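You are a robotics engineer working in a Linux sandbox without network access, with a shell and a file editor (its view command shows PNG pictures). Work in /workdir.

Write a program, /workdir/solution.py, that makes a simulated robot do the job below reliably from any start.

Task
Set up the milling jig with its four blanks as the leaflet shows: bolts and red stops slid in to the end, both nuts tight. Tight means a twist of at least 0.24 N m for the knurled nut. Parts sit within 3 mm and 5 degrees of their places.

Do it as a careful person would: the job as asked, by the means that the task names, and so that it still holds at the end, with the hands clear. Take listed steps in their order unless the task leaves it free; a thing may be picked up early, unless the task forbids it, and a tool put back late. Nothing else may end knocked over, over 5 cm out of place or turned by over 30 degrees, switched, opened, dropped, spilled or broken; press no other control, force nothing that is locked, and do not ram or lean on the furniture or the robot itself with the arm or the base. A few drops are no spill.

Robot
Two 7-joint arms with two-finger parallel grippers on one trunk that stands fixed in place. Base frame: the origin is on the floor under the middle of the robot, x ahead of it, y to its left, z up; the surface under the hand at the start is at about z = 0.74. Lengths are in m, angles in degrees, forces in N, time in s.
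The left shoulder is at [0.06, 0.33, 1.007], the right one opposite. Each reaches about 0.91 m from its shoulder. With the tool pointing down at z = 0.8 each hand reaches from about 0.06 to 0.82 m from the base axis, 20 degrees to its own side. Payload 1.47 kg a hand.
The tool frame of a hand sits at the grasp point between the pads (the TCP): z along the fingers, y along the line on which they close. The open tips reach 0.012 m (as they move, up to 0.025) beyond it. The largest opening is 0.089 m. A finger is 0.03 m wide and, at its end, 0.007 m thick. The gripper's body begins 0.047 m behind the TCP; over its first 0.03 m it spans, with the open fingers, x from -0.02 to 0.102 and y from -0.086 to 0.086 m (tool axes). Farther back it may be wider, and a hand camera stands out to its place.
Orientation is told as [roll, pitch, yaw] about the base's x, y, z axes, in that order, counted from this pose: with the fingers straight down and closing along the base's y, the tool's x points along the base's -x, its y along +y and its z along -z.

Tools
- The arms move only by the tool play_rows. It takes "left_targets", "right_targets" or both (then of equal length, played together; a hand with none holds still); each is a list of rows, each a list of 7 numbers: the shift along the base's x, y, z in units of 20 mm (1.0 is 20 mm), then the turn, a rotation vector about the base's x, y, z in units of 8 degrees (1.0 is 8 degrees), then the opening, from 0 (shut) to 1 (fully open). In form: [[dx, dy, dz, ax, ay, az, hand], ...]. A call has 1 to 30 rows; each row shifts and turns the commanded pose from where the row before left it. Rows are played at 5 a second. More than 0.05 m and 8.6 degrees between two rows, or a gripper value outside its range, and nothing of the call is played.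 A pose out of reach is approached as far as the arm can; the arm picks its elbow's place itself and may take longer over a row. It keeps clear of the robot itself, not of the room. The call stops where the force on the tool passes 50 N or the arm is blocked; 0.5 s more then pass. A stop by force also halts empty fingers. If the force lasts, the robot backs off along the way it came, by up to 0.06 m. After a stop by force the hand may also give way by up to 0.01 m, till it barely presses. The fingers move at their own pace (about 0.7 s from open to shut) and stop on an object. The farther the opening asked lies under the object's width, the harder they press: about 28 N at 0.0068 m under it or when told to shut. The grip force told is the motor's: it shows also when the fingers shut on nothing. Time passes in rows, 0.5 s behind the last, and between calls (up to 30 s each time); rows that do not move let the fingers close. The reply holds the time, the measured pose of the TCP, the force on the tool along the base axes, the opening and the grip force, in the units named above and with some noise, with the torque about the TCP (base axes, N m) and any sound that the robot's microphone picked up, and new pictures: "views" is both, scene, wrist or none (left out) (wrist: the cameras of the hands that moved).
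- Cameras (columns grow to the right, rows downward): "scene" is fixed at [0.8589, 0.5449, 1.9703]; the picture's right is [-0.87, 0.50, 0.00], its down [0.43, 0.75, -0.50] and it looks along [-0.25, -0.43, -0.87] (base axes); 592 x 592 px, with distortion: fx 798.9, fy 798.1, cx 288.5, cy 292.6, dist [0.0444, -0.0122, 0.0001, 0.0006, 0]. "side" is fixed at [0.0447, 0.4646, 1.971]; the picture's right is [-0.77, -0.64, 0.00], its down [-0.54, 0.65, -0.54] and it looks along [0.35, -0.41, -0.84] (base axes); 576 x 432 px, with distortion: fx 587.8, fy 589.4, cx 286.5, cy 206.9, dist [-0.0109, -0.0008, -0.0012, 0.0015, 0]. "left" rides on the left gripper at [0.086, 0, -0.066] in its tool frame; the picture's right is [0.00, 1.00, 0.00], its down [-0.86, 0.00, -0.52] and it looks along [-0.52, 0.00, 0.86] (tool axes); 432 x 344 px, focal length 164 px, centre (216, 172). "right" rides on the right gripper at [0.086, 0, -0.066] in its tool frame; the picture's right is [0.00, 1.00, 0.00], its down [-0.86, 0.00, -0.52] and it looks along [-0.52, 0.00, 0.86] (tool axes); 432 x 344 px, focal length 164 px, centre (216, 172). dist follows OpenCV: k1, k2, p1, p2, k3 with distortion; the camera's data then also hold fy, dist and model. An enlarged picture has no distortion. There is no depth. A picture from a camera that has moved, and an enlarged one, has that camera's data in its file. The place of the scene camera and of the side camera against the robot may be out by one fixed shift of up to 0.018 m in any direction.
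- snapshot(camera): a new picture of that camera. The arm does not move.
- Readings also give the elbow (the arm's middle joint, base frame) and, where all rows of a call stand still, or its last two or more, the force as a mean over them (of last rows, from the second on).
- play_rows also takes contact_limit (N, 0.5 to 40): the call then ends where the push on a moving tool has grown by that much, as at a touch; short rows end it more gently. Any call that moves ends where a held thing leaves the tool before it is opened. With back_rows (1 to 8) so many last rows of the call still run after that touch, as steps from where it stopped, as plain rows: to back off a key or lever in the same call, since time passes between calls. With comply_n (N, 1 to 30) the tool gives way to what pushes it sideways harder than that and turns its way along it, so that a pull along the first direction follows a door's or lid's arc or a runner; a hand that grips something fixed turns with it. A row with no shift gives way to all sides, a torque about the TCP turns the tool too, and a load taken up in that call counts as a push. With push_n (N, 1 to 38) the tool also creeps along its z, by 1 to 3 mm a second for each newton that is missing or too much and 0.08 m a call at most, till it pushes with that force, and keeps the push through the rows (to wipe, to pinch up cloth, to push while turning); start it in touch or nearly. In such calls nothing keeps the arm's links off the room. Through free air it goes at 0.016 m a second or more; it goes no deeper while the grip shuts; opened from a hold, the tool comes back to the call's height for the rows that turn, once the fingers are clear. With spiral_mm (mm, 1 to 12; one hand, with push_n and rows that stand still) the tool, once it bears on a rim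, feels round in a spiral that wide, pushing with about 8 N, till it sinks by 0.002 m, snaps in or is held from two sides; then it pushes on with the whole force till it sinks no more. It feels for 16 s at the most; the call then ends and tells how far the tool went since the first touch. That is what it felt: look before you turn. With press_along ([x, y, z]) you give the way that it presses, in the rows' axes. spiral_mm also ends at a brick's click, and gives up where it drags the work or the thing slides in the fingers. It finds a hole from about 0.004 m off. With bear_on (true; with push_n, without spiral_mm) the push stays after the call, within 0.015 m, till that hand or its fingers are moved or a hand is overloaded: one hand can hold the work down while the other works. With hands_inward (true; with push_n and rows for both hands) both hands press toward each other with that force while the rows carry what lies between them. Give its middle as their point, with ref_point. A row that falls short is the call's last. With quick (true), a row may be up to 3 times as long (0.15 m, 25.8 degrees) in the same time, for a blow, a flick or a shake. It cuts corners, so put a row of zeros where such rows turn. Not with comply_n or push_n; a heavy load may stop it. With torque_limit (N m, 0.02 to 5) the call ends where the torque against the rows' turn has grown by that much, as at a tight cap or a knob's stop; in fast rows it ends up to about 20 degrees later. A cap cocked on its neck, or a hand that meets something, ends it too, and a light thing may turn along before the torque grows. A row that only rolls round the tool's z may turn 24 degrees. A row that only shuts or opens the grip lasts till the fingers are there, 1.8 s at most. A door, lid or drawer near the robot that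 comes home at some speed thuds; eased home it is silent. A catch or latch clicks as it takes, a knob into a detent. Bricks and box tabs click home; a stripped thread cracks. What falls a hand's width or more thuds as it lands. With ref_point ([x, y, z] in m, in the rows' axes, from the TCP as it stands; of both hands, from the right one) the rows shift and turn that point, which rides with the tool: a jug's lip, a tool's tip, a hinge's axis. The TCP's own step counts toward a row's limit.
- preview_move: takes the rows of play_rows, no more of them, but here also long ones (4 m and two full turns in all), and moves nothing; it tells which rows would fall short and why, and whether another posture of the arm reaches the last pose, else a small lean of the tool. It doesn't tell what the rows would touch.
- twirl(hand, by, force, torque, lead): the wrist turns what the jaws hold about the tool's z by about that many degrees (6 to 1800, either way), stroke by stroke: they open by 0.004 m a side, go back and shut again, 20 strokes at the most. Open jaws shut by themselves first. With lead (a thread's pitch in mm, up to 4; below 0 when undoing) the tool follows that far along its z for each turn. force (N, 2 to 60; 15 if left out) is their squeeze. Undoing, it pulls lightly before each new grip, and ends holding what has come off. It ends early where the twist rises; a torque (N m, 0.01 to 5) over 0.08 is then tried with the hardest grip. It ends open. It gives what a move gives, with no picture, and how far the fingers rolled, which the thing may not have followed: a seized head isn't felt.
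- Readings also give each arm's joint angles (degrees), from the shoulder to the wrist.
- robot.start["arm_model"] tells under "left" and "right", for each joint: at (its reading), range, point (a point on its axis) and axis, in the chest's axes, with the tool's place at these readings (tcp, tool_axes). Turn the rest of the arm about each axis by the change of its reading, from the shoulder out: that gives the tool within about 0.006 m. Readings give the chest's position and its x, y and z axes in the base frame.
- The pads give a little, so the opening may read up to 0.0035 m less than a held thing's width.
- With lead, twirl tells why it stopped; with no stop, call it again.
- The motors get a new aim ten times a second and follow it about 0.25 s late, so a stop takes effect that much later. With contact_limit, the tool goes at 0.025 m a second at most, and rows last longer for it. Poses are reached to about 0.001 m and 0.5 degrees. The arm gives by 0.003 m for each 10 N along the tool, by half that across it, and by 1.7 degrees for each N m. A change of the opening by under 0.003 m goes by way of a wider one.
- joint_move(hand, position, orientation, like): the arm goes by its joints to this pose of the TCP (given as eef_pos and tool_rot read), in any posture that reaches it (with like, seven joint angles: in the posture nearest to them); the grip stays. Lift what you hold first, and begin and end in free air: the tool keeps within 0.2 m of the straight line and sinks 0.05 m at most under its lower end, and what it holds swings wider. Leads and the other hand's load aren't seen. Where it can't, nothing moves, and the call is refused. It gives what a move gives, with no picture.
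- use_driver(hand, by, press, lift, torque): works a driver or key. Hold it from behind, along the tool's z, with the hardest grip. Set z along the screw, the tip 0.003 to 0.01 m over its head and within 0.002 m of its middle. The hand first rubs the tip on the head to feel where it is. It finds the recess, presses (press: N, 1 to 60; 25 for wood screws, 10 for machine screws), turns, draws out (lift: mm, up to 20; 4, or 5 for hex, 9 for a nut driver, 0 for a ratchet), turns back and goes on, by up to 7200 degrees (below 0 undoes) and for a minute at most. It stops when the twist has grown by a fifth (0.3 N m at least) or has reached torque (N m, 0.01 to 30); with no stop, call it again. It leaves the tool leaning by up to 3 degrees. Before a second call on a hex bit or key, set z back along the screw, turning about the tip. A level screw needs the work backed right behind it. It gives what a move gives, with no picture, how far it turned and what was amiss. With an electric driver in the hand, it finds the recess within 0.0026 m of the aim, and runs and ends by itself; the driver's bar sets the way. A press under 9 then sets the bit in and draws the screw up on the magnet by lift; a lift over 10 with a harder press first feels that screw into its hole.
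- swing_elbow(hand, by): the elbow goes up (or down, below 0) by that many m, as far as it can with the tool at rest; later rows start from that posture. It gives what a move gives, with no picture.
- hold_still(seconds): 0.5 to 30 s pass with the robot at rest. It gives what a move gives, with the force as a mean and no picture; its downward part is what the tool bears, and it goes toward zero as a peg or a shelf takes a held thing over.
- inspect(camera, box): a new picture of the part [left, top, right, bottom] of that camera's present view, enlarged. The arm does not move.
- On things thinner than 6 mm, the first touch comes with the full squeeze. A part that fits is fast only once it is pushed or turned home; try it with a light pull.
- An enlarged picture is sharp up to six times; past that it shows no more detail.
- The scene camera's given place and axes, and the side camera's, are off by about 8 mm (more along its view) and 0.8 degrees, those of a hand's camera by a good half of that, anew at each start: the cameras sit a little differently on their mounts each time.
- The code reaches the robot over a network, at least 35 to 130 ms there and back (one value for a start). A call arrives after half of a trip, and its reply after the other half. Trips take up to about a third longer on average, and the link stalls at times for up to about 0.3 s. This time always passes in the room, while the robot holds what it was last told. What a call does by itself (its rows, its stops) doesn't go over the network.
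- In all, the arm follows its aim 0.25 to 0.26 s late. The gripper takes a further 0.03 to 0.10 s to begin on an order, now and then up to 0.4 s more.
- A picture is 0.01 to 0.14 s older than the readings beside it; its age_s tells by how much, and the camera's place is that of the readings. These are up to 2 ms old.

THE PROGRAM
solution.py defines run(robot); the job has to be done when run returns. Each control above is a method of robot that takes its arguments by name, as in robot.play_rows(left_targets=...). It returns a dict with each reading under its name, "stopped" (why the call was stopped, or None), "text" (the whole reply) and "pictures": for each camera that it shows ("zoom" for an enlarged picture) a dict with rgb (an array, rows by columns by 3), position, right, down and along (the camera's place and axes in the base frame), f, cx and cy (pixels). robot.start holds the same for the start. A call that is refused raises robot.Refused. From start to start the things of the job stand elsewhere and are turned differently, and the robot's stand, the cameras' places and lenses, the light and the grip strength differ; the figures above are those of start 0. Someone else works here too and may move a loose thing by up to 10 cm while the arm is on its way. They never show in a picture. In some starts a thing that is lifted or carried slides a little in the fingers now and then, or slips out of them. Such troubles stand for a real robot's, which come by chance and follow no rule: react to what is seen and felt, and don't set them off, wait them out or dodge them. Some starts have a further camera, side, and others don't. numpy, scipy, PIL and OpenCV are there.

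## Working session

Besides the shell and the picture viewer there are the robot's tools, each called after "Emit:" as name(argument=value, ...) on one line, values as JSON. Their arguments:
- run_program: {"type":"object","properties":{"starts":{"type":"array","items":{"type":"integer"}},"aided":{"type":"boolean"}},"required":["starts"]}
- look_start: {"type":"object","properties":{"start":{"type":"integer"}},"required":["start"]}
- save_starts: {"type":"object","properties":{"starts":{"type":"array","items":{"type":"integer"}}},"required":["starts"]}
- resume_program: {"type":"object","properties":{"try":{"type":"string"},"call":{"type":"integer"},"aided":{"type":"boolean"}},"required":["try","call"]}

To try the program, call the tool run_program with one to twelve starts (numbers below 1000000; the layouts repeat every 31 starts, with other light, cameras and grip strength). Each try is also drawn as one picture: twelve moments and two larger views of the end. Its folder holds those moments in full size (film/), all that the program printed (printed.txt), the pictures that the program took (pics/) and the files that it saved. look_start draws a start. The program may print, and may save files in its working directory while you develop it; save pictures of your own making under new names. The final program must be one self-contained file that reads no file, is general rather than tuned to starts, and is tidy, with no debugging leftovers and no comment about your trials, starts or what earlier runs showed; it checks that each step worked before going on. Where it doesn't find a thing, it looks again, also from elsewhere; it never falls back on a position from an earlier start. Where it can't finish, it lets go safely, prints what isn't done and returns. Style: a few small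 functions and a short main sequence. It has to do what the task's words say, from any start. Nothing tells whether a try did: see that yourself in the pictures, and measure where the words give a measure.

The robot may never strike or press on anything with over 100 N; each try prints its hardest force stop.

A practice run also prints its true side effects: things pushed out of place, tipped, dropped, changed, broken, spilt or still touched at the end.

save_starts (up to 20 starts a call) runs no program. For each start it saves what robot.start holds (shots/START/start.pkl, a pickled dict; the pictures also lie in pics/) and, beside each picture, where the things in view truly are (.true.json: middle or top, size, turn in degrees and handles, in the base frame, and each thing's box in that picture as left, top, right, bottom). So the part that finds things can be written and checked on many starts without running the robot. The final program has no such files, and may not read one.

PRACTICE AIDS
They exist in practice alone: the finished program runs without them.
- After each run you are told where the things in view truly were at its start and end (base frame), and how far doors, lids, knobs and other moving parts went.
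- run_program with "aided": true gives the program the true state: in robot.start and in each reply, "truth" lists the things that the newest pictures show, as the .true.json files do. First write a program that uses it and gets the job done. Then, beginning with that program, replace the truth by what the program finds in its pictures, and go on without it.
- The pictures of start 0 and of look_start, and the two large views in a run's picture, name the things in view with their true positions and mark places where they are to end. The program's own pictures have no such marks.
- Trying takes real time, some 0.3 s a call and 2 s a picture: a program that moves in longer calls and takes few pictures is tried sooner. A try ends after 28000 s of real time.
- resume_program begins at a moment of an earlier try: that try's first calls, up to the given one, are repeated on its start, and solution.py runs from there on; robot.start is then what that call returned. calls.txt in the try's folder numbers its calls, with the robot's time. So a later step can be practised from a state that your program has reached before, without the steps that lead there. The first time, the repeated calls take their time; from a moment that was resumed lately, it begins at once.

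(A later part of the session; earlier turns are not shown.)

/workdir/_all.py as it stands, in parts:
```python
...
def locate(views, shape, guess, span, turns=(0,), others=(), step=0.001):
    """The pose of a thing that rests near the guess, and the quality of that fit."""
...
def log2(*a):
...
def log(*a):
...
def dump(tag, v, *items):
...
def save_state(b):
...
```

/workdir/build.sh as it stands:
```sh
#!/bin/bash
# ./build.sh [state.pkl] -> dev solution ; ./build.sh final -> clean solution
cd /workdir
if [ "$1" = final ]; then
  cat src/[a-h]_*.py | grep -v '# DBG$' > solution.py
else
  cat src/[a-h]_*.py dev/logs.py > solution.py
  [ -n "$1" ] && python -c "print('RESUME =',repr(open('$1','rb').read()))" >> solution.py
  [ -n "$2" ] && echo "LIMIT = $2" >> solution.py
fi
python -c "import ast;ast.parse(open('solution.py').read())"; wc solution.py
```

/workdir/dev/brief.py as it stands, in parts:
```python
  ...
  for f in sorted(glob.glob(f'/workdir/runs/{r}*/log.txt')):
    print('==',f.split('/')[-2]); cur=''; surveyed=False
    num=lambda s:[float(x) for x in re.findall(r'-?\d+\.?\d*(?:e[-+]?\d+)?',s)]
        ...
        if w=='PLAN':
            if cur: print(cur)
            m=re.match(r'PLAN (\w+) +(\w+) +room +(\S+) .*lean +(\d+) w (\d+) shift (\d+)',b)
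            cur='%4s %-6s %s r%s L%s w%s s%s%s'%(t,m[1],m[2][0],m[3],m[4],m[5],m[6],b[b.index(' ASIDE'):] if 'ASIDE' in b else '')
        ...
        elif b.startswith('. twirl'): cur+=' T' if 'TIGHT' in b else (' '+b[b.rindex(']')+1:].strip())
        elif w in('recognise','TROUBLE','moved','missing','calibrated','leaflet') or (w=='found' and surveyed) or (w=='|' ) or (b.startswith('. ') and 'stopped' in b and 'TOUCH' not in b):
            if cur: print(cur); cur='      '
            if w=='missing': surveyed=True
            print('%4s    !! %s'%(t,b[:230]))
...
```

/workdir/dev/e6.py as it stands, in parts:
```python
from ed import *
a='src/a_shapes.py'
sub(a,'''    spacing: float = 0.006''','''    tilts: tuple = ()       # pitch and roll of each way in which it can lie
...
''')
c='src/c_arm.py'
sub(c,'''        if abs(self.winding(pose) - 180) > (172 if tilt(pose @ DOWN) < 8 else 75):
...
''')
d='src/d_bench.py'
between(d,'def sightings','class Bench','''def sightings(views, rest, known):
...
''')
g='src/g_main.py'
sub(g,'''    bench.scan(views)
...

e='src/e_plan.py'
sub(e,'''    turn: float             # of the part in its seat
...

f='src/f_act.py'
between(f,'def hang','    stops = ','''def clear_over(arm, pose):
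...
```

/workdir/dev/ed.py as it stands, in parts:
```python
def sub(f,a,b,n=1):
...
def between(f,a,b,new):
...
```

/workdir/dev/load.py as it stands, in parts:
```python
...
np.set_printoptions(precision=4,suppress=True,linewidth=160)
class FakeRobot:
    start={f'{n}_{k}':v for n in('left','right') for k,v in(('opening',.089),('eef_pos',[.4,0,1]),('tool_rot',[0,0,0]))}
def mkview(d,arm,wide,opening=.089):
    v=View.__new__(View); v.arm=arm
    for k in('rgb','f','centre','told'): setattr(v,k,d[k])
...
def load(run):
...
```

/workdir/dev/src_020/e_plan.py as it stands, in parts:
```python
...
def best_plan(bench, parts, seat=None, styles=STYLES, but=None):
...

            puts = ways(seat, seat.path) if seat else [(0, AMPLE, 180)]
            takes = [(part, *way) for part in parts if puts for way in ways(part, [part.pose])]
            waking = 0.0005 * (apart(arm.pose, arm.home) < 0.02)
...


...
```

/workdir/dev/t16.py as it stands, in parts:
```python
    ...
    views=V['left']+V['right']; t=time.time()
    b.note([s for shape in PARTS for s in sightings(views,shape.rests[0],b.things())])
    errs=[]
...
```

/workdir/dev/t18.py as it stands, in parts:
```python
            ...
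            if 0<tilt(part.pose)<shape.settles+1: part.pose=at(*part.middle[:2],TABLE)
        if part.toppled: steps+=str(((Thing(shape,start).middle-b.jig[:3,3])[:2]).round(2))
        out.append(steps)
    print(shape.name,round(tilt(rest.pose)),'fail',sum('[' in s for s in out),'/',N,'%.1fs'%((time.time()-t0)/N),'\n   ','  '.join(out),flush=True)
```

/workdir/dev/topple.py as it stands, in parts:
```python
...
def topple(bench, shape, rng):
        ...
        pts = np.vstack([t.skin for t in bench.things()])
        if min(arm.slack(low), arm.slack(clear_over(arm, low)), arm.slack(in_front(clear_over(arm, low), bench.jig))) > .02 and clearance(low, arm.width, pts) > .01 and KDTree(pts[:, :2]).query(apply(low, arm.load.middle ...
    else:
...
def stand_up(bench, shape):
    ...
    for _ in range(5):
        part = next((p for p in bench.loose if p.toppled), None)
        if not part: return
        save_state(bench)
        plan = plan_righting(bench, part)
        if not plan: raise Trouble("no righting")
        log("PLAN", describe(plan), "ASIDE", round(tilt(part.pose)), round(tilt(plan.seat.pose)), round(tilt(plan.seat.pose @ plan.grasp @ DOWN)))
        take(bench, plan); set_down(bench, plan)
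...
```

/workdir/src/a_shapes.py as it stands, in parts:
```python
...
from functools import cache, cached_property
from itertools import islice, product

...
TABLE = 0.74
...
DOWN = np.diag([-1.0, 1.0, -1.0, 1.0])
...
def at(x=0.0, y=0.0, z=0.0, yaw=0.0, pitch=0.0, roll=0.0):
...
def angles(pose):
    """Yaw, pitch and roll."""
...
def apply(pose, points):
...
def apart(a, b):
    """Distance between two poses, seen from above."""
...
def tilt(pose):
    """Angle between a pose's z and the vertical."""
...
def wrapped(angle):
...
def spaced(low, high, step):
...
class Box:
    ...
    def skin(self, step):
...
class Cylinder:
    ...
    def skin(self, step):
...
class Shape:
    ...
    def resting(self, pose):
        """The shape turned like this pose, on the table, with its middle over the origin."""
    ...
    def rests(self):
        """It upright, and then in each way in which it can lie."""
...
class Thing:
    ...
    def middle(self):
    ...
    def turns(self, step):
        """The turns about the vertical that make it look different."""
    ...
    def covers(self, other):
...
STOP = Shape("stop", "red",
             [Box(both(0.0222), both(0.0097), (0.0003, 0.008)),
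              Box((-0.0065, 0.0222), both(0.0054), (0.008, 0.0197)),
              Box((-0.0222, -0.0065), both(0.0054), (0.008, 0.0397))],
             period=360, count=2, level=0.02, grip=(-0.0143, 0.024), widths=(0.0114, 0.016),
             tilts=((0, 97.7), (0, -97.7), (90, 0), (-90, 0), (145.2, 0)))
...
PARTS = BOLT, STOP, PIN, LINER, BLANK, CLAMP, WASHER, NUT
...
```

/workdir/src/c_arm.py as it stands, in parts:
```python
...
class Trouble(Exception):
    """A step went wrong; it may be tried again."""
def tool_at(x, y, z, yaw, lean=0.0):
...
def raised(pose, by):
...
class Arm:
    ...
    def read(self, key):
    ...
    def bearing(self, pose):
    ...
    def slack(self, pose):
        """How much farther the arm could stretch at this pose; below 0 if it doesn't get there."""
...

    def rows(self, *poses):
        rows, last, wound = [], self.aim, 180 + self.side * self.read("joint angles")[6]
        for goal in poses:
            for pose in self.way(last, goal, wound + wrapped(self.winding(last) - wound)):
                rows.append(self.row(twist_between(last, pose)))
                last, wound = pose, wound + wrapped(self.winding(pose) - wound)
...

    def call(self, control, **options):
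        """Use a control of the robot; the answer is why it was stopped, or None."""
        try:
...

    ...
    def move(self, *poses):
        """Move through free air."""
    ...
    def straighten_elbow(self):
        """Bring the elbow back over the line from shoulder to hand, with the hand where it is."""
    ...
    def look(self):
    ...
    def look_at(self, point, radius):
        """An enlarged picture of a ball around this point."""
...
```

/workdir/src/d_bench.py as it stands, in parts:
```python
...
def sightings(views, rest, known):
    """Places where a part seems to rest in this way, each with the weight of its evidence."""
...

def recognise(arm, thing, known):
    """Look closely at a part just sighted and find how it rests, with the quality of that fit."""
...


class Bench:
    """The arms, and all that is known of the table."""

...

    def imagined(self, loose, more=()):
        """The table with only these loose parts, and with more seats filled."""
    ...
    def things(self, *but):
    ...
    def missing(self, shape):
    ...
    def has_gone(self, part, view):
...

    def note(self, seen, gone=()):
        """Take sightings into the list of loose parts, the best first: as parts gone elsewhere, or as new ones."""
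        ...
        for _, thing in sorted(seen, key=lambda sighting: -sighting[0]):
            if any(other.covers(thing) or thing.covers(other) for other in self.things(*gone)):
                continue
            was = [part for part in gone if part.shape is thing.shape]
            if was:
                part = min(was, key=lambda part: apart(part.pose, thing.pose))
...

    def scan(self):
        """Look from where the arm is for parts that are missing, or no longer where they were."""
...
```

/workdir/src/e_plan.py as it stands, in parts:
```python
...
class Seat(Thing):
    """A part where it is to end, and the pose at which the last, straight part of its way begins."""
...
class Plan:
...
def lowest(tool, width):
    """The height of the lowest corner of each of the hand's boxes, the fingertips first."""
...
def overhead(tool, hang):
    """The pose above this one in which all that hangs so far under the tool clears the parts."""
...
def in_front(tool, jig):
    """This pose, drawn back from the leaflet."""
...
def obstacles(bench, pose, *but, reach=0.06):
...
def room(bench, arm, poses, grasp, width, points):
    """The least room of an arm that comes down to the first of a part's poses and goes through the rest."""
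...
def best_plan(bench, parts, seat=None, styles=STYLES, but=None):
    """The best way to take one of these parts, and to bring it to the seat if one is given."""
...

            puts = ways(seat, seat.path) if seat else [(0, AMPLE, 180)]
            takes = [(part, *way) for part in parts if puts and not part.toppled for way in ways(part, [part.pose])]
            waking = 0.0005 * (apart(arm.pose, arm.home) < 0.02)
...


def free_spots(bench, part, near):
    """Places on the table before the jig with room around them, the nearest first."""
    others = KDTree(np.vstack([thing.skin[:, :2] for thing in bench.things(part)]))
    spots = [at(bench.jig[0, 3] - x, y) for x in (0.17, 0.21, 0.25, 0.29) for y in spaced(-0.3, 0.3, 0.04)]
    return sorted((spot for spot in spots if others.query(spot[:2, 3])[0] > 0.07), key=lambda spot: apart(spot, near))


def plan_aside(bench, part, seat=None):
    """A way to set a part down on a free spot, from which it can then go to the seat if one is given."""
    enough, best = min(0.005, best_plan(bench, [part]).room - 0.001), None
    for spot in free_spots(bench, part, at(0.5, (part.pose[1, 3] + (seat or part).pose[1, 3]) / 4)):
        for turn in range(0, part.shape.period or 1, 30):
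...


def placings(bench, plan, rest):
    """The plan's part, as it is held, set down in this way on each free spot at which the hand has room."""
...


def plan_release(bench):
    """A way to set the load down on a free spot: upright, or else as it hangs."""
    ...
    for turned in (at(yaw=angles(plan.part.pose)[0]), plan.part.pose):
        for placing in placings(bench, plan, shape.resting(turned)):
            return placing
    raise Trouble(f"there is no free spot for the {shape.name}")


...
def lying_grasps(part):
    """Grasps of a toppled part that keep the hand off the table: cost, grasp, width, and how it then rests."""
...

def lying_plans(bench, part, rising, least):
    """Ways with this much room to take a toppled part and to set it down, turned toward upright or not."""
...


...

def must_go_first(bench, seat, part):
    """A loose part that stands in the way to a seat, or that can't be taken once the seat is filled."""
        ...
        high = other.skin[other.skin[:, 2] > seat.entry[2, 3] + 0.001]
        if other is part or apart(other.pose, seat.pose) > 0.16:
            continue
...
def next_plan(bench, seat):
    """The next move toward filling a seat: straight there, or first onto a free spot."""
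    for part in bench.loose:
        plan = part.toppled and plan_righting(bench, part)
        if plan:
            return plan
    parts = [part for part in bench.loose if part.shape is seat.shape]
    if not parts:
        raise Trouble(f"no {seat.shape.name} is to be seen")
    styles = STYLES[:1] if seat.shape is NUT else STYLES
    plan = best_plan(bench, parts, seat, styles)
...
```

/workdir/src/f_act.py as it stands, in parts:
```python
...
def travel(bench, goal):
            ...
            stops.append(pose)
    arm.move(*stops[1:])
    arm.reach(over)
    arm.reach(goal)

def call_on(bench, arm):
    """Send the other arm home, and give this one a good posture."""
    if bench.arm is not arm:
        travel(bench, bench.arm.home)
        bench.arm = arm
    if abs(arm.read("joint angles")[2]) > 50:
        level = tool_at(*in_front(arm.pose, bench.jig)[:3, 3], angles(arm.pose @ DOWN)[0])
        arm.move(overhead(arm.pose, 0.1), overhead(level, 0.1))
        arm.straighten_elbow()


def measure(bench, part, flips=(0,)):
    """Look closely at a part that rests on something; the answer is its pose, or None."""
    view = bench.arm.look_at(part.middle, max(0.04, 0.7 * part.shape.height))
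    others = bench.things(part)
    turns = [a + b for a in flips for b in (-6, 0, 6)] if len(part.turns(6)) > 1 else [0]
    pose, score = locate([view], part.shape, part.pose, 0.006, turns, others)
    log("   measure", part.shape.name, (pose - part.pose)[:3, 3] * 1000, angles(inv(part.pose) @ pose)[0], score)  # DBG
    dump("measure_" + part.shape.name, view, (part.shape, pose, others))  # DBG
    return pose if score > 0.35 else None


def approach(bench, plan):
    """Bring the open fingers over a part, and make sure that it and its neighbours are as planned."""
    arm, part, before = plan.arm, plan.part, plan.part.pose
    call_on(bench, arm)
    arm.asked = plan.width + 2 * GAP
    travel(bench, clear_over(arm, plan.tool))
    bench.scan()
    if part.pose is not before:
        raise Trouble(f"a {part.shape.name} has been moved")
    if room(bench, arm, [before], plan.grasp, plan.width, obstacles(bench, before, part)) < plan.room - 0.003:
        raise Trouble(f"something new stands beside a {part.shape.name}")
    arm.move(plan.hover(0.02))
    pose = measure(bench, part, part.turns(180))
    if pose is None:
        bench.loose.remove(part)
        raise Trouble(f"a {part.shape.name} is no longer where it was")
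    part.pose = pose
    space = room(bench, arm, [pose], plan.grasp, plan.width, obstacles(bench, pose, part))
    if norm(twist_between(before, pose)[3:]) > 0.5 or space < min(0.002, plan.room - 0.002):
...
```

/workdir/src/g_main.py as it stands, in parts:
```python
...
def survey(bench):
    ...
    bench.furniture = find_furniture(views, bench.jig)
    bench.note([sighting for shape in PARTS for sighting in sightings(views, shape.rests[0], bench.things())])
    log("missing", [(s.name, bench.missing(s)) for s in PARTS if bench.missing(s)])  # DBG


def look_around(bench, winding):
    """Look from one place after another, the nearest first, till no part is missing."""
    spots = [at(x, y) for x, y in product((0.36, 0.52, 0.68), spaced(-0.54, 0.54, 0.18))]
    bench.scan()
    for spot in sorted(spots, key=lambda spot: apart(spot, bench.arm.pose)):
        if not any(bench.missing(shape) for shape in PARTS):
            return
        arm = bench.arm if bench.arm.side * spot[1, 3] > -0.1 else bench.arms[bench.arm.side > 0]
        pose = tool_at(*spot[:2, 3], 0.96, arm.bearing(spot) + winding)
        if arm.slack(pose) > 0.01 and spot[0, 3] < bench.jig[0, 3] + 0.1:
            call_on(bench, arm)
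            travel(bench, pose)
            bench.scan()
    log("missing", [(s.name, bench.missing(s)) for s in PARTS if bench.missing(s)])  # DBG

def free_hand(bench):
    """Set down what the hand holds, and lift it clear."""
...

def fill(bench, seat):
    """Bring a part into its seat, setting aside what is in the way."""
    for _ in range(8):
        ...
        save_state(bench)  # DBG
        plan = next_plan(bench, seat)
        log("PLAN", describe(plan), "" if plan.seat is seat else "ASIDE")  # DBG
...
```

View /workdir/pics/m.png

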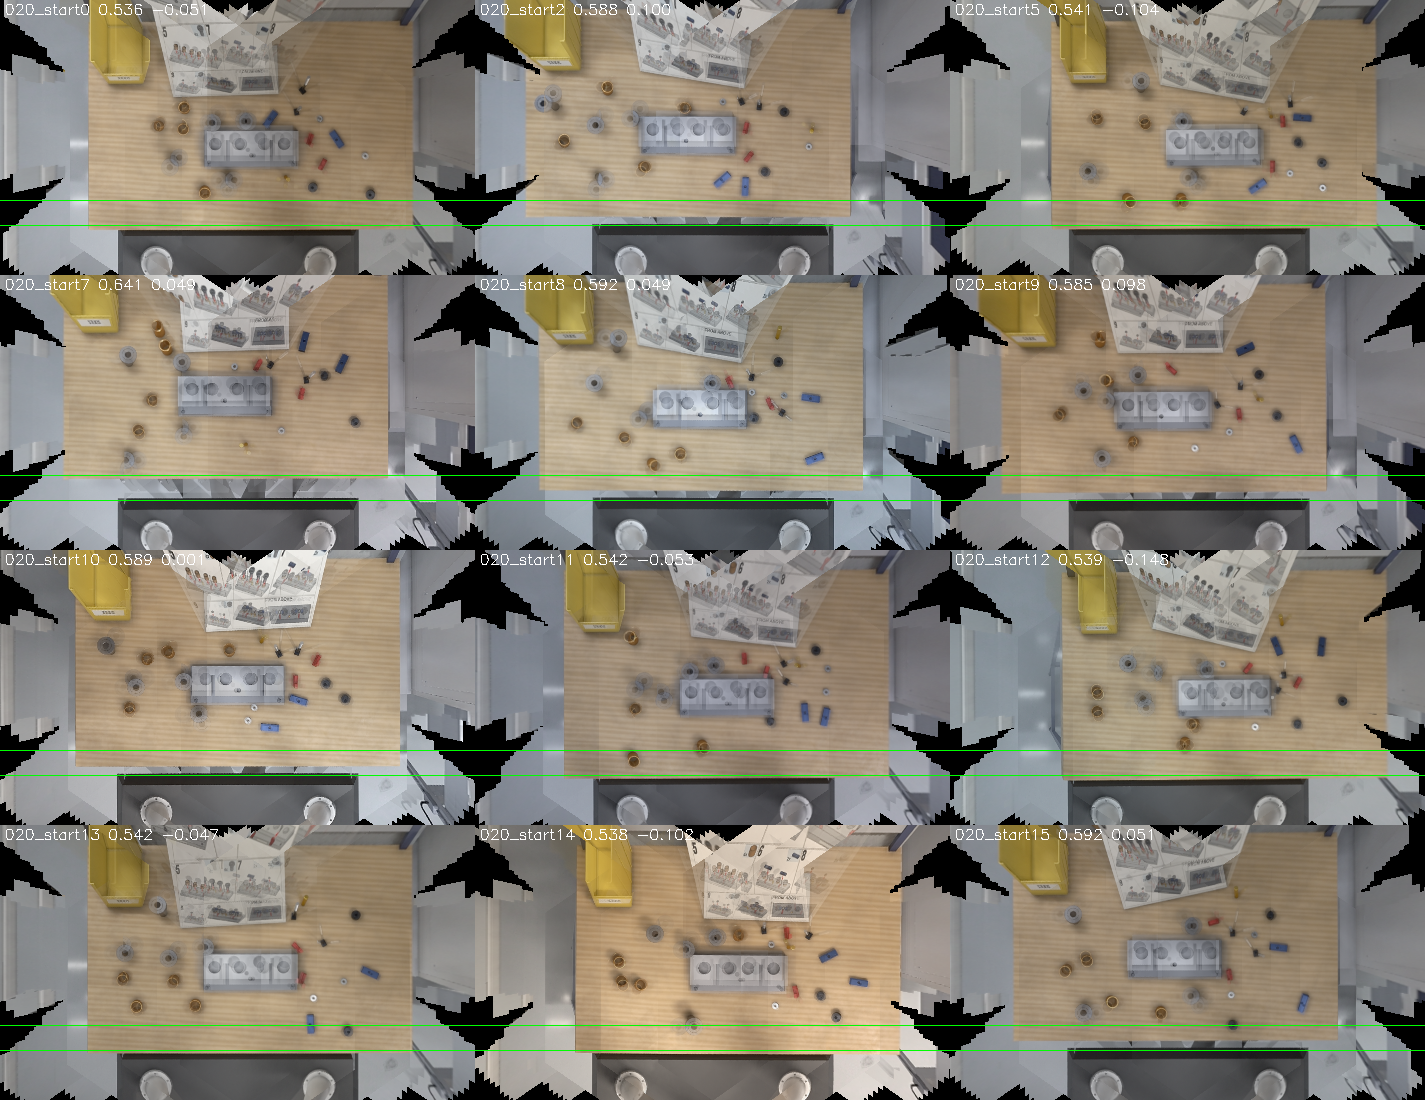

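```bash
cd /workdir/dev && python - <<'EOF'
from ed import *
# --- arm: previews
sub('src/c_arm.py','''    def rows(self, *poses):
''','''    def rows(self, *poses, stride=1):
''')
sub('src/c_arm.py','''wound + wrapped(self.winding(last) - wound)):
''','''wound + wrapped(self.winding(last) - wound))[::-stride][::-1]:
''')
sub('src/c_arm.py','''    def call(self, control, **options):
''','''    def manages(self, *poses):
        """Whether the arm would get through these poses, for its joints and for the rest of the robot."""
        try:
            reply = self.robot.preview_move(**{f"{self.name}_targets": self.rows(*poses, stride=6)})
        except self.robot.Refused as refusal:  # DBG
            log("TROUBLE", "preview refused", refusal); return False  # DBG
        except self.robot.Refused:
            return False
        log2("      preview", len(poses), reply["text"][:200])  # DBG
        return "fall short" not in reply["text"]

    def call(self, control, **options):
''')
# --- bench
between('src/d_bench.py','def recognise(arm','class Bench','''def recognise(views, thing, known):
    """Find how a sighted part rests, from close pictures; the answer is the quality of that fit, and the part."""
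    fits = [locate(views, thing.shape, at(*thing.middle[:2]) @ rest.pose, 0.024, rest.turns(12), known, step=0.002)
            for rest in thing.shape.rests]
    pose, score = max(fits, key=lambda fit: fit[1])
    log("   recognise", thing.shape.name, Thing(thing.shape, pose).middle, round(tilt(pose)), angles(pose)[0], [fit[1] for fit in fits])  # DBG
    for view in views: dump("recognise_" + thing.shape.name, view, (thing.shape, pose, known))  # DBG
    return score, Thing(thing.shape, pose)


''')
between('src/d_bench.py','    def scan(self):',None,'''    def is_free(self, thing, gone):
        """Whether a thing would be on the table, and not where another is."""
        x, y, _ = apply(inv(self.jig), thing.middle)
        return (-0.36 < x < 0.4 and abs(y) < 0.66
                and not any(other.covers(thing) or thing.covers(other) for other in self.things(*gone)))
''')
sub('src/d_bench.py','''            if any(other.covers(thing) or thing.covers(other) for other in self.things(*gone)):
                continue
            was = [part for part in gone if part.shape is thing.shape]
''','''            if not self.is_free(thing, gone):
                continue
            was = [part for part in gone if part.shape is thing.shape]
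''')
# --- plan
between('src/e_plan.py','def free_spots','def plan_aside','''def free_spots(bench, part, near):
    """Places on the table with room around them, the nearest first."""
    others = KDTree(np.vstack([thing.skin[:, :2] for thing in bench.things(part)]))
    spots = [at(*bench.jig[:2, 3] + place) for place in product(spaced(-0.29, -0.01, 0.04), spaced(-0.48, 0.48, 0.04))]
    return sorted((spot for spot in spots if others.query(spot[:2, 3])[0] > 0.07), key=lambda spot: apart(spot, near))


''')
sub('src/e_plan.py','''    for spot in free_spots(bench, part, at(0.5, (part.pose[1, 3] + (seat or part).pose[1, 3]) / 4)):''',
'''    for spot in free_spots(bench, part, at(0.45, (part.pose[1, 3] + (seat or part).pose[1, 3]) / 4))[:40]:''')
between('src/e_plan.py','def placings','def plan_release','''def reaches(bench, arm, *tools):
    """Whether an arm would get down to each of these poses in turn, and up again."""
    ways = [(in_front(overhead(tool, 0.06), bench.jig), overhead(tool, 0.06)) for tool in tools]
    return arm.manages(*(pose for tool, (front, over) in zip(tools, ways) for pose in (front, over, tool, over, front)))


def placings(bench, plan, rest):
    """The plan with its part set down in this way, for each of the nearest free spots at which the hand has room."""
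    def has_room(pose):
        return room(bench, plan.arm, [pose], plan.grasp, plan.width, points) > 0.004

    points = np.vstack([thing.skin for thing in bench.things(plan.part)])
    spots = free_spots(bench, plan.part, at(0.45, plan.part.pose[1, 3] * 0.8))[:60:3]
    poses = (spot @ at(yaw=turn) @ rest for spot, turn in product(spots, sorted(range(-180, 180, 45), key=abs)))
    if lowest(rest @ plan.grasp, plan.width).min() > TABLE - 0.002:
        for pose in islice(filter(has_room, poses), 24):
            yield replace(plan, seat=Seat(plan.part.shape, pose, raised(pose, 0.006)))


''')
sub('src/e_plan.py','''        for placing in placings(bench, plan, shape.resting(turned)):
            return placing
''','''        for placing in placings(bench, plan, shape.resting(turned)):
            if reaches(bench, arm, placing.seat.pose @ plan.grasp):
                return placing
''')
between('src/e_plan.py','def lying_plans','def must_go_first','''def lying_plans(bench, part, rising, least, suits=lambda pose: True):
    """Ways with this much room to take a toppled part and to set it down, turned toward upright or not."""
    points, plans = obstacles(bench, part.pose, part, reach=0.3), []
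    for (cost, grasp, width, rest), arm in product(lying_grasps(part), bench.arms):
        if rising == (tilt(rest) < tilt(part.pose) - 1):
            space = room(bench, arm, [part.pose], grasp, width, points)
            merit = space - cost - abs(arm.winding(part.pose @ grasp) - 180) / 100000
            plans += [(Plan(merit, space, arm, part, grasp, width, None), rest)] * int(space > least)
    for plan, rest in sorted(plans, key=lambda pair: -pair[0].merit)[:8]:
        if reaches(bench, plan.arm, plan.tool):
            for placing in placings(bench, plan, rest):
                if suits(placing.seat.pose) and reaches(bench, plan.arm, plan.tool, placing.seat.pose @ plan.grasp):
                    yield placing


def plan_righting(bench, part):
    """A way to stand a toppled part up, or else to lay it where that can be done; None if there is none."""
    def suits(pose):
        return any(lying_plans(without, Thing(part.shape, pose), True, 0.003))

    without = bench.imagined(other for other in bench.loose if other is not part)
    for least in (0.003, -0.002):
        for plan in chain(lying_plans(bench, part, True, least), lying_plans(bench, part, False, least, suits)):
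            return plan


''')
sub('src/a_shapes.py','from itertools import islice, product','from itertools import chain, islice, product')
sub('src/e_plan.py','''    for part in bench.loose:
        plan = part.toppled and plan_righting(bench, part)
        if plan:
            return plan
    parts = [part for part in bench.loose if part.shape is seat.shape]
    if not parts:
        raise Trouble(f"no {seat.shape.name} is to be seen")
''','''    parts = [part for part in bench.loose if part.shape is seat.shape and not part.toppled]
    if not parts:
        raise Trouble(f"no {seat.shape.name} stands ready")
''')
sub('src/e_plan.py','''for part in parts if puts and not part.toppled for way''','''for part in parts if puts for way''')
sub('src/e_plan.py','''    enough, best = min(0.005, best_plan(bench, [part]).room - 0.001), None
''','''    if part.toppled:
        return None
    enough, best = min(0.005, best_plan(bench, [part]).room - 0.001), None
''')
sub('src/e_plan.py','''        if other is part or apart(other.pose, seat.pose) > 0.16:''','''        if other is part or other.toppled or apart(other.pose, seat.pose) > 0.16:''')
# --- act
between('src/f_act.py','def call_on','def measure','''def call_on(bench, arm):
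    """Send the other arm home, and give this one a good posture."""
    if bench.arm is not arm:
        send_home(bench)
        bench.arm = arm
    if abs(arm.read("joint angles")[2]) > 50:
        level = tool_at(*in_front(arm.pose, bench.jig)[:3, 3], angles(arm.pose @ DOWN)[0])
        arm.move(overhead(arm.pose, 0.1), overhead(level, 0.1))
        arm.straighten_elbow()


def send_home(bench):
    travel(bench, bench.arm.home)
    call_on(bench, bench.arm)


def look_from(bench, spot, winding):
    """Bring a hand over a spot of the table, or as near to it as it gets."""
    arm = bench.arm if bench.arm.side * spot[1, 3] > -0.1 else bench.arms[bench.arm.side > 0]
    pose = in_front(tool_at(max(0.34, spot[0, 3]), spot[1, 3], 0.93, arm.bearing(spot) + winding), bench.jig)
    while arm.slack(pose) < 0.015:
        pose = at(*(np.array([0.45, 0.3 * arm.side]) - pose[:2, 3]) * 0.05) @ pose
    call_on(bench, arm)
    travel(bench, pose)


def examine(bench, thing, known):
    """Look closely at a sighted part from two sides."""
    views = []
    for winding in sorted((100, 260), key=lambda winding: abs(winding - bench.arm.winding(bench.arm.pose))):
        look_from(bench, at(*thing.middle), winding)
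        views.append(bench.arm.look_at(thing.middle, max(0.06, 0.85 * thing.shape.height)))
    return recognise(views, thing, known)


def scan(bench):
    """Look from where the hand is for parts that are missing, or no longer where they were."""
    view = bench.arm.look()
    gone = [part for part in bench.loose if bench.has_gone(part, view)]
    log2("   gone", [(part.shape.name, part.pose[:2, 3]) for part in gone])  # DBG
    for shape in PARTS:
        was, tried = [part for part in gone if part.shape is shape], []
        known = bench.things(*gone)
        hints = [hint for rest in shape.rests if was or bench.missing(shape) for hint in sightings([view], rest, known)]
        for _, thing in sorted(hints, key=lambda hint: -hint[0]):
            fresh = bench.is_free(thing, gone) and all(norm(thing.middle - other) > 0.03 for other in tried)
            if fresh and len(tried) < 3 and (bench.missing(shape) or any(part in gone for part in was)):
                tried.append(thing.middle)
                score, thing = examine(bench, thing, known)
                if score > 0.4:
                    bench.note(thing, gone)


''')
between('src/d_bench.py','    def note(self','    def is_free','''    def note(self, thing, gone=()):
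        """Take a sighting into the list of loose parts: as one of those gone from their places, or as a new one."""
        if not self.is_free(thing, gone):
            return
        was = [part for part in gone if part.shape is thing.shape]
        if was:
            part = min(was, key=lambda part: apart(part.pose, thing.pose))
            log("   moved", part.shape.name, part.pose[:2, 3], thing.pose[:2, 3], round(tilt(thing.pose)))  # DBG
            part.pose = thing.pose
            gone.remove(part)
        elif self.missing(thing.shape):
            log("   found", thing.shape.name, thing.pose[:2, 3], round(tilt(thing.pose)))  # DBG
            self.loose.append(thing)

''')
sub('src/g_main.py','''    bench.note([sighting for shape in PARTS for sighting in sightings(views, shape.rests[0], bench.things())])
''','''    seen = [sighting for shape in PARTS for sighting in sightings(views, shape.rests[0], bench.things())]
    for _, thing in sorted(seen, key=lambda sighting: -sighting[0]):
        bench.note(thing)
''')
sub('src/f_act.py','''    travel(bench, clear_over(arm, plan.tool))
    bench.scan()
    if part.pose is not before:
        raise Trouble(f"a {part.shape.name} has been moved")
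''','''    travel(bench, clear_over(arm, plan.tool))
    scan(bench)
    if part.pose is not before:
        raise Trouble(f"a {part.shape.name} has been moved")
    call_on(bench, arm)
    travel(bench, clear_over(arm, plan.tool))
''')
sub('src/f_act.py','''measure(bench, part, part.turns(180))''','''measure(bench, part, (0, 180) if part.shape is STOP else (0,))''')
sub('src/f_act.py','''    arm.move(*stops[1:])
''','''    if len(stops) > 1:
        arm.move(*stops[1:])
''')
between('src/g_main.py','def look_around','def free_hand','''def look_around(bench, winding):
    """Look from one place after another, the nearest first, till no part is missing."""
    spots = [bench.jig @ at(x, y) for x, y in product((-0.22, -0.07, 0.08), spaced(-0.5, 0.5, 0.17))]
    spots.sort(key=lambda spot: apart(spot, bench.arm.pose))
    scan(bench)
    for spot in spots:
        if any(bench.missing(shape) for shape in PARTS):
            look_from(bench, spot, winding)
            scan(bench)
    log("missing", [(s.name, bench.missing(s)) for s in PARTS if bench.missing(s)])  # DBG


''')
sub('src/g_main.py','''def fill(bench, seat):
''','''def righting(bench):
    """A plan for a toppled part, if there is one; it is made with both arms at home."""
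    for part in bench.loose:
        if part.toppled:
            send_home(bench)
            plan = plan_righting(bench, part)
            if plan:
                return plan


def fill(bench, seat):
''')
sub('src/g_main.py','plan = next_plan(bench, seat)','plan = righting(bench) or next_plan(bench, seat)')
sub('src/g_main.py','''        travel(bench, bench.arm.home)
    except''','''        send_home(bench)
    except''')
sub('dev/load.py','class FakeRobot:\n','''class FakeRobot:
    class Refused(Exception): pass
    def preview_move(self,**k): return {'text':'ok'}
''')
sub('dev/load.py',"('tool_rot',[0,0,0]))","('tool_rot',[0,0,0]),('joint angles',[0,0,0,90,0,70,-150]))")
sub('dev/topple.py','''        part = next((p for p in bench.loose if p.toppled), None)
        if not part: return
        save_state(bench)
        plan = plan_righting(bench, part)
        if not plan: raise Trouble("no righting")
''','''        part = next((p for p in bench.loose if p.toppled and p.shape is shape), None)
        if not part: return
        send_home(bench); save_state(bench)
        plan = plan_righting(bench, part)
        if not plan: log("TROUBLE", "=== NO PLAN", shape.name); return
''')
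sub('dev/topple.py',"[0] > .05: break","[0] > .05 and reaches(bench, arm, low): break")
EOF
cd /workdir; ./build.sh; cd dev; sed -i "s/    b.note(\[s for shape in PARTS for s in sightings(views,shape.rests\[0\],b.things())\])/    [b.note(t) for _,t in sorted([s for shape in PARTS for s in sightings(views,shape.rests[0],b.things())],key=lambda s:-s[0])]/" t16.py; timeout 500 python t18.py 1 16 bolt stop; rm -f log.txt
```

```text
 1716 10213 80857 solution.py
bolt 96 fail 2 / 16 0.6s 
    m(0>0 r7)U(60>36 r7)  X[ 0.19 -0.19]  m(30>30 r7)U(30>66 r7)  m(12>12 r7)U(30>66 r7)  U(30>66 r7)  U(12>84 r3)  U(21>75 r5)  U(12>84 r7)  U(12>84 r2)  m(0>0 r7)U(21>75 r7)  U(30>66 r7)  X[ 0.18 -0.17]  U(12>84 r7)  U(12>84 r7)  m(0>0 r7)U(30>66 r7)  m(15>15 r7)U(12>84 r7)
bolt 93 fail 1 / 16 0.6s 
    m(0>0 r4)U(60>33 r7)  m(15>15 r6)U(12>81 r7)  m(0>0 r7)U(30>63 r7)  U(21>72 r7)  U(12>81 r7)  U(30>63 r7)  X[ 0.2  -0.13]  U(21>72 r7)  U(21>72 r-0)  U(12>81 r7)  m(15>15 r0)U(30>63 r7)  U(12>81 r7)  m(0>0 r7)U(30>63 r7)  U(12>81 r7)  m(0>0 r7)U(30>63 r7)  m(0>0 r7)U(60>33 r7)
stop 98 fail 1 / 16 1.3s 
    m(8>8 r7)U(60>38 r7)  m(0>0 r7)U(60>38 r7)  m(0>0 r7)U(60>38 r7)  U(60>38 r7)  X[ 0.16 -0.12]  U(60>38 r7)  m(0>0 r7)U(60>38 r7)  m(30>30 r7)U(60>38 r7)  m(15>15 r-2)U(60>38 r7)  m(0>0 r7)U(60>38 r7)  m(0>0 r7)U(60>38 r7)  m(0>0 r7)U(60>38 r7)  m(30>30 r7)U(60>38 r7)  m(8>8 r7)U(60>38 r7)  m(8>8 r7)U(60>38 r7)  m(0>0 r7)U(60>38 r7)
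stop 98 fail 1 / 16 1.7s 
    m(0>0 r7)U(60>38 r7)  m(0>0 r7)U(60>38 r7)  m(0>0 r7)U(60>38 r7)  X[ 0.2  -0.13]  m(0>0 r7)U(60>38 r7)  m(0>0 r7)U(60>38 r7)  m(0>0 r7)U(60>38 r7)  m(8>8 r7)U(60>38 r7)  U(60>38 r7)  m(0>0 r7)U(60>38 r5)  m(8>8 r7)U(60>38 r7)  m(0>0 r7)U(60>38 r7)  m(8>8 r7)U(60>38 r7)  m(0>0 r7)U(60>38 r7)  m(0>0 r7)U(60>38 r7)  m(0>0 r7)U(60>38 r7)
stop 90 fail 0 / 16 0.5s 
    U(30>60 r7)  U(30>60 r7)  m(15>15 r7)U(45>45 r7)  m(30>30 r7)U(30>60 r7)  m(0>0 r7)U(30>60 r7)  m(15>15 r7)U(30>60 r7)  m(0>0 r7)U(12>78 r7)  m(0>0 r6)U(45>45 r7)  m(15>15 r7)U(30>60 r7)  U(45>45 r7)  m(0>0 r7)U(45>45 r7)  m(0>0 r7)U(45>45 r7)  U(45>45 r7)  U(12>78 r7)  U(30>60 r7)  U(21>69 r7)
stop 90 fail 1 / 16 1.0s 
    m(0>0 r7)U(30>60 r7)  U(21>69 r7)  m(0>0 r7)U(60>30 r7)  U(30>60 r7)  m(15>15 r7)U(21>69 r7)  m(0>0 r7)U(21>69 r7)  m(0>0 r7)U(21>69 r7)  U(21>69 r7)  U(30>60 r7)  m(0>0 r7)U(30>60 r7)  m(0>0 r7)U(21>69 r7)  U(30>60 r7)  m(0>0 r7)U(30>60 r7)  m(0>0 r7)U(30>60 r7)  m(0>0 r7)U(30>60 r7)  X[ 0.16 -0.11]
stop 145 fail 3 / 16 0.7s 
    U(12>78 r3)U(21>34 r7)  U(30>60 r7)U(21>34 r7)  U(30>60 r7)U(30>25 r7)  U(12>78 r1)U(30>25 r7)  m(0>0 r-0)U(45>45 r7)U(15>40 r7)  U(45>45 r7)U(30>25 r7)  U(45>45 r7)U(21>34 r7)  X[ 0.12 -0.11]  U(45>45 r7)U(30>25 r7)  X[ 0.14 -0.15]  U(45>45 r1)U(21>34 r7)  U(21>69 r7)U(30>25 r7)  U(12>78 r2)U(30>25 r7)  U(21>69 r7)U(30>25 r7)  X[ 0.15 -0.16]  m(0>0 r7)U(45>45 r7)U(30>25 r7)
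```

```bash
cd /workdir && cat > dev/tbuild.sh <<'EOF'
#!/bin/bash
# tbuild.sh seed "order"
cd /workdir; ./build.sh && cat dev/topple.py >> solution.py && echo "SEED=$1; ORDER='$2'.split()" >> solution.py
EOF
chmod +x dev/tbuild.sh; dev/tbuild.sh 1 "bolt stop pin liner blank nut clamp washer"
python - <<'EOF'
s=open('/workdir/dev/brief.py').read()
s=s.replace("            if cur: print(cur); cur='      '\n","            if cur.strip(): print(cur); cur='      '\n            if w=='|' and b[:75]==last: continue\n            last=b[:75]\n").replace("surveyed=False","surveyed=False; last=''").replace("'missing','calibrated','leaflet')","'missing')").replace("if cur: print(cur)\n            m=","if cur.strip(): print(cur)\n            m=")
open('/workdir/dev/brief.py','w').write(s)
EOF
```

```text
 1716 10213 80857 solution.py
```

Emit:
run_program(starts=[5,7,8,10])

```text
start 5: the program ran to its end; ended at 775 s after 388 calls; force stops 0; side effects: none; picture: runs/023_start5/film.png
truly, at the start (base frame, m): bronze liner middle [0.625, 0.369, 0.757], turned -148.0 degrees; flanged blank middle [0.615, 0.024, 0.771], turned -169.0 degrees; bronze liner middle [0.31, 0.248, 0.757], turned -167.0 degrees; flanged blank middle [0.424, 0.398, 0.771], turned 10.0 degrees; bronze liner middle [0.309, 0.033, 0.757], turned -44.0 degrees; flanged blank middle [0.402, -0.021, 0.771], turned 36.0 degrees; bronze liner middle [0.607, 0.176, 0.757], turned -85.0 degrees; flanged blank middle [0.748, 0.191, 0.771], turned 67.0 degrees; slot bolt middle [0.652, -0.219, 0.79], turned -122.0 degrees; slot stop middle [0.435, -0.334, 0.76], turned -92.0 degrees; bridge clamp middle [0.626, -0.452, 0.747], turned 86.0 degrees; thick washer middle [0.408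, -0.403, 0.744], turned -89.0 degrees; slot bolt middle [0.682, -0.405, 0.79], turned -84.0 degrees; slot stop middle [0.612, -0.375, 0.76], turned -86.0 degrees; bridge clamp middle [0.358, -0.275, 0.747], turned 124.0 degrees; thick washer middle [0.349, -0.534, 0.744], turned -179.0 degrees
truly, at the end (base frame, m): bronze liner middle [0.625, 0.369, 0.757], turned -148.0 degrees; flanged blank middle [0.615, 0.024, 0.771], turned -169.0 degrees; bronze liner middle [0.31, 0.248, 0.757], turned -167.0 degrees; flanged blank middle [0.424, 0.398, 0.771], turned 10.0 degrees; bronze liner middle [0.372, 0.101, 0.757], turned 152.0 degrees; flanged blank middle [0.454, 0.181, 0.771], turned 112.0 degrees; bronze liner middle [0.607, 0.176, 0.757], turned -85.0 degrees; flanged blank middle [0.748, 0.191, 0.771], turned 67.0 degrees; slot bolt middle [0.652, -0.219, 0.79], turned -122.0 degrees; slot stop middle [0.306, -0.077, 0.76], turned 37.0 degrees; bridge clamp middle [0.67, -0.508, 0.747], turned 73.0 degrees; thick washer middle [0.407, -0.403, 0.744], turned -59.0 degrees; slot bolt middle [0.328, -0.378, 0.79], turned 157.0 degrees; slot stop middle [0.612, -0.375, 0.76], turned -86.0 degrees; bridge clamp middle [0.358, -0.275, 0.747], turned 124.0 degrees; thick washer middle [0.349, -0.534, 0.744], turned -179.0 degrees
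Trouble: the fingers met something on the way to a blank

start 7: the program ran to its end; ended at 782 s after 406 calls; force stops 0; side effects: none; picture: runs/023_start7/film.png
truly, at the start (base frame, m): bronze liner middle [0.48, 0.397, 0.757], turned -76.0 degrees; flanged blank middle [0.75, 0.435, 0.771], turned 107.0 degrees; bronze liner middle [0.599, 0.345, 0.757], turned -3.0 degrees; flanged blank middle [0.485, 0.214, 0.771], turned 52.0 degrees; bronze liner middle [0.871, 0.312, 0.757], turned -82.0 degrees; flanged blank middle [0.726, 0.219, 0.771], turned -4.0 degrees; bronze liner middle [0.8, 0.283, 0.757], turned 172.0 degrees; flanged blank middle [0.377, 0.434, 0.771], turned 96.0 degrees; slot bolt middle [0.739, -0.129, 0.79], turned -121.0 degrees; slot stop middle [0.736, -0.078, 0.76], turned -119.0 degrees; bridge clamp middle [0.741, -0.415, 0.747], turned -26.0 degrees; thick washer middle [0.732, 0.014, 0.744], turned 130.0 degrees; slot bolt middle [0.679, -0.272, 0.79], turned -84.0 degrees; slot stop middle [0.624, -0.252, 0.76], turned -105.0 degrees; bridge clamp middle [0.828, -0.262, 0.747], turned 166.0 degrees; thick washer middle [0.479, -0.173, 0.744], turned 25.0 degrees
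truly, at the end (base frame, m): bronze liner middle [0.515, 0.369, 0.757], turned 35.0 degrees; flanged blank middle [0.75, 0.435, 0.771], turned 107.0 degrees; bronze liner middle [0.599, 0.345, 0.757], turned -3.0 degrees; flanged blank middle [0.485, 0.214, 0.771], turned 52.0 degrees; bronze liner middle [0.871, 0.312, 0.757], turned -82.0 degrees; flanged blank middle [0.431, 0.13, 0.771], turned -17.0 degrees; bronze liner middle [0.8, 0.283, 0.757], turned 172.0 degrees; flanged blank middle [0.377, 0.434, 0.771], turned 96.0 degrees; slot bolt middle [0.739, -0.129, 0.79], turned -121.0 degrees; slot stop middle [0.736, -0.078, 0.76], turned -119.0 degrees; bridge clamp middle [0.75, -0.473, 0.747], turned -70.0 degrees; thick washer middle [0.732, 0.014, 0.744], turned 130.0 degrees; slot bolt middle [0.43, -0.27, 0.79], turned -75.0 degrees; slot stop middle [0.389, -0.15, 0.76], turned -137.0 degrees; bridge clamp middle [0.828, -0.262, 0.747], turned 166.0 degrees; thick washer middle [0.492, -0.162, 0.744], turned -34.0 degrees
Trouble: a blank slipped out of the right hand

start 8: the program ran to its end; ended at 693 s after 349 calls; force stops 0; side effects: none; picture: runs/023_start8/film.png
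truly, at the start (base frame, m): bronze liner middle [0.347, 0.244, 0.757], turned 74.0 degrees; flanged blank middle [0.656, 0.009, 0.771], turned -171.0 degrees; bronze liner middle [0.389, 0.132, 0.757], turned 116.0 degrees; flanged blank middle [0.803, 0.386, 0.771], turned -78.0 degrees; bronze liner middle [0.45, 0.357, 0.757], turned 86.0 degrees; flanged blank middle [0.538, 0.281, 0.771], turned -8.0 degrees; bronze liner middle [0.505, 0.547, 0.757], turned 7.0 degrees; flanged blank middle [0.656, 0.465, 0.771], turned -54.0 degrees; slot bolt middle [0.688, -0.154, 0.79], turned -103.0 degrees; slot stop middle [0.667, -0.065, 0.76], turned 113.0 degrees; bridge clamp middle [0.606, -0.39, 0.747], turned 82.0 degrees; thick washer middle [0.629, -0.156, 0.744], turned 91.0 degrees; slot bolt middle [0.548, -0.275, 0.79], turned -120.0 degrees; slot stop middle [0.585, -0.226, 0.76], turned -66.0 degrees; bridge clamp middle [0.368, -0.406, 0.747], turned 110.0 degrees; thick washer middle [0.616, -0.283, 0.744], turned 121.0 degrees
truly, at the end (base frame, m):

start 10: the program ran to its end; ended at 761 s after 389 calls; force stops 0; side effects: none; picture: runs/023_start10/film.png
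truly, at the start (base frame, m): bronze liner middle [0.69, 0.273, 0.757], turned -79.0 degrees; flanged blank middle [0.447, 0.152, 0.771], turned 118.0 degrees; bronze liner middle [0.697, 0.033, 0.757], turned -81.0 degrees; flanged blank middle [0.583, 0.211, 0.771], turned 67.0 degrees; bronze liner middle [0.472, 0.431, 0.757], turned 89.0 degrees; flanged blank middle [0.702, 0.505, 0.771], turned -178.0 degrees; bronze liner middle [0.664, 0.363, 0.757], turned -62.0 degrees; flanged blank middle [0.565, 0.408, 0.771], turned 53.0 degrees; slot bolt middle [0.695, -0.239, 0.79], turned -109.0 degrees; slot stop middle [0.578, -0.23, 0.76], turned -93.0 degrees; bridge clamp middle [0.502, -0.243, 0.747], turned 73.0 degrees; thick washer middle [0.422, -0.041, 0.744], turned -77.0 degrees; slot bolt middle [0.687, -0.165, 0.79], turned -63.0 degrees; slot stop middle [0.658, -0.315, 0.76], turned -117.0 degrees; bridge clamp middle [0.394, -0.128, 0.747], turned 86.0 degrees; thick washer middle [0.474, -0.066, 0.744], turned -21.0 degrees
truly, at the end (base frame, m):
```

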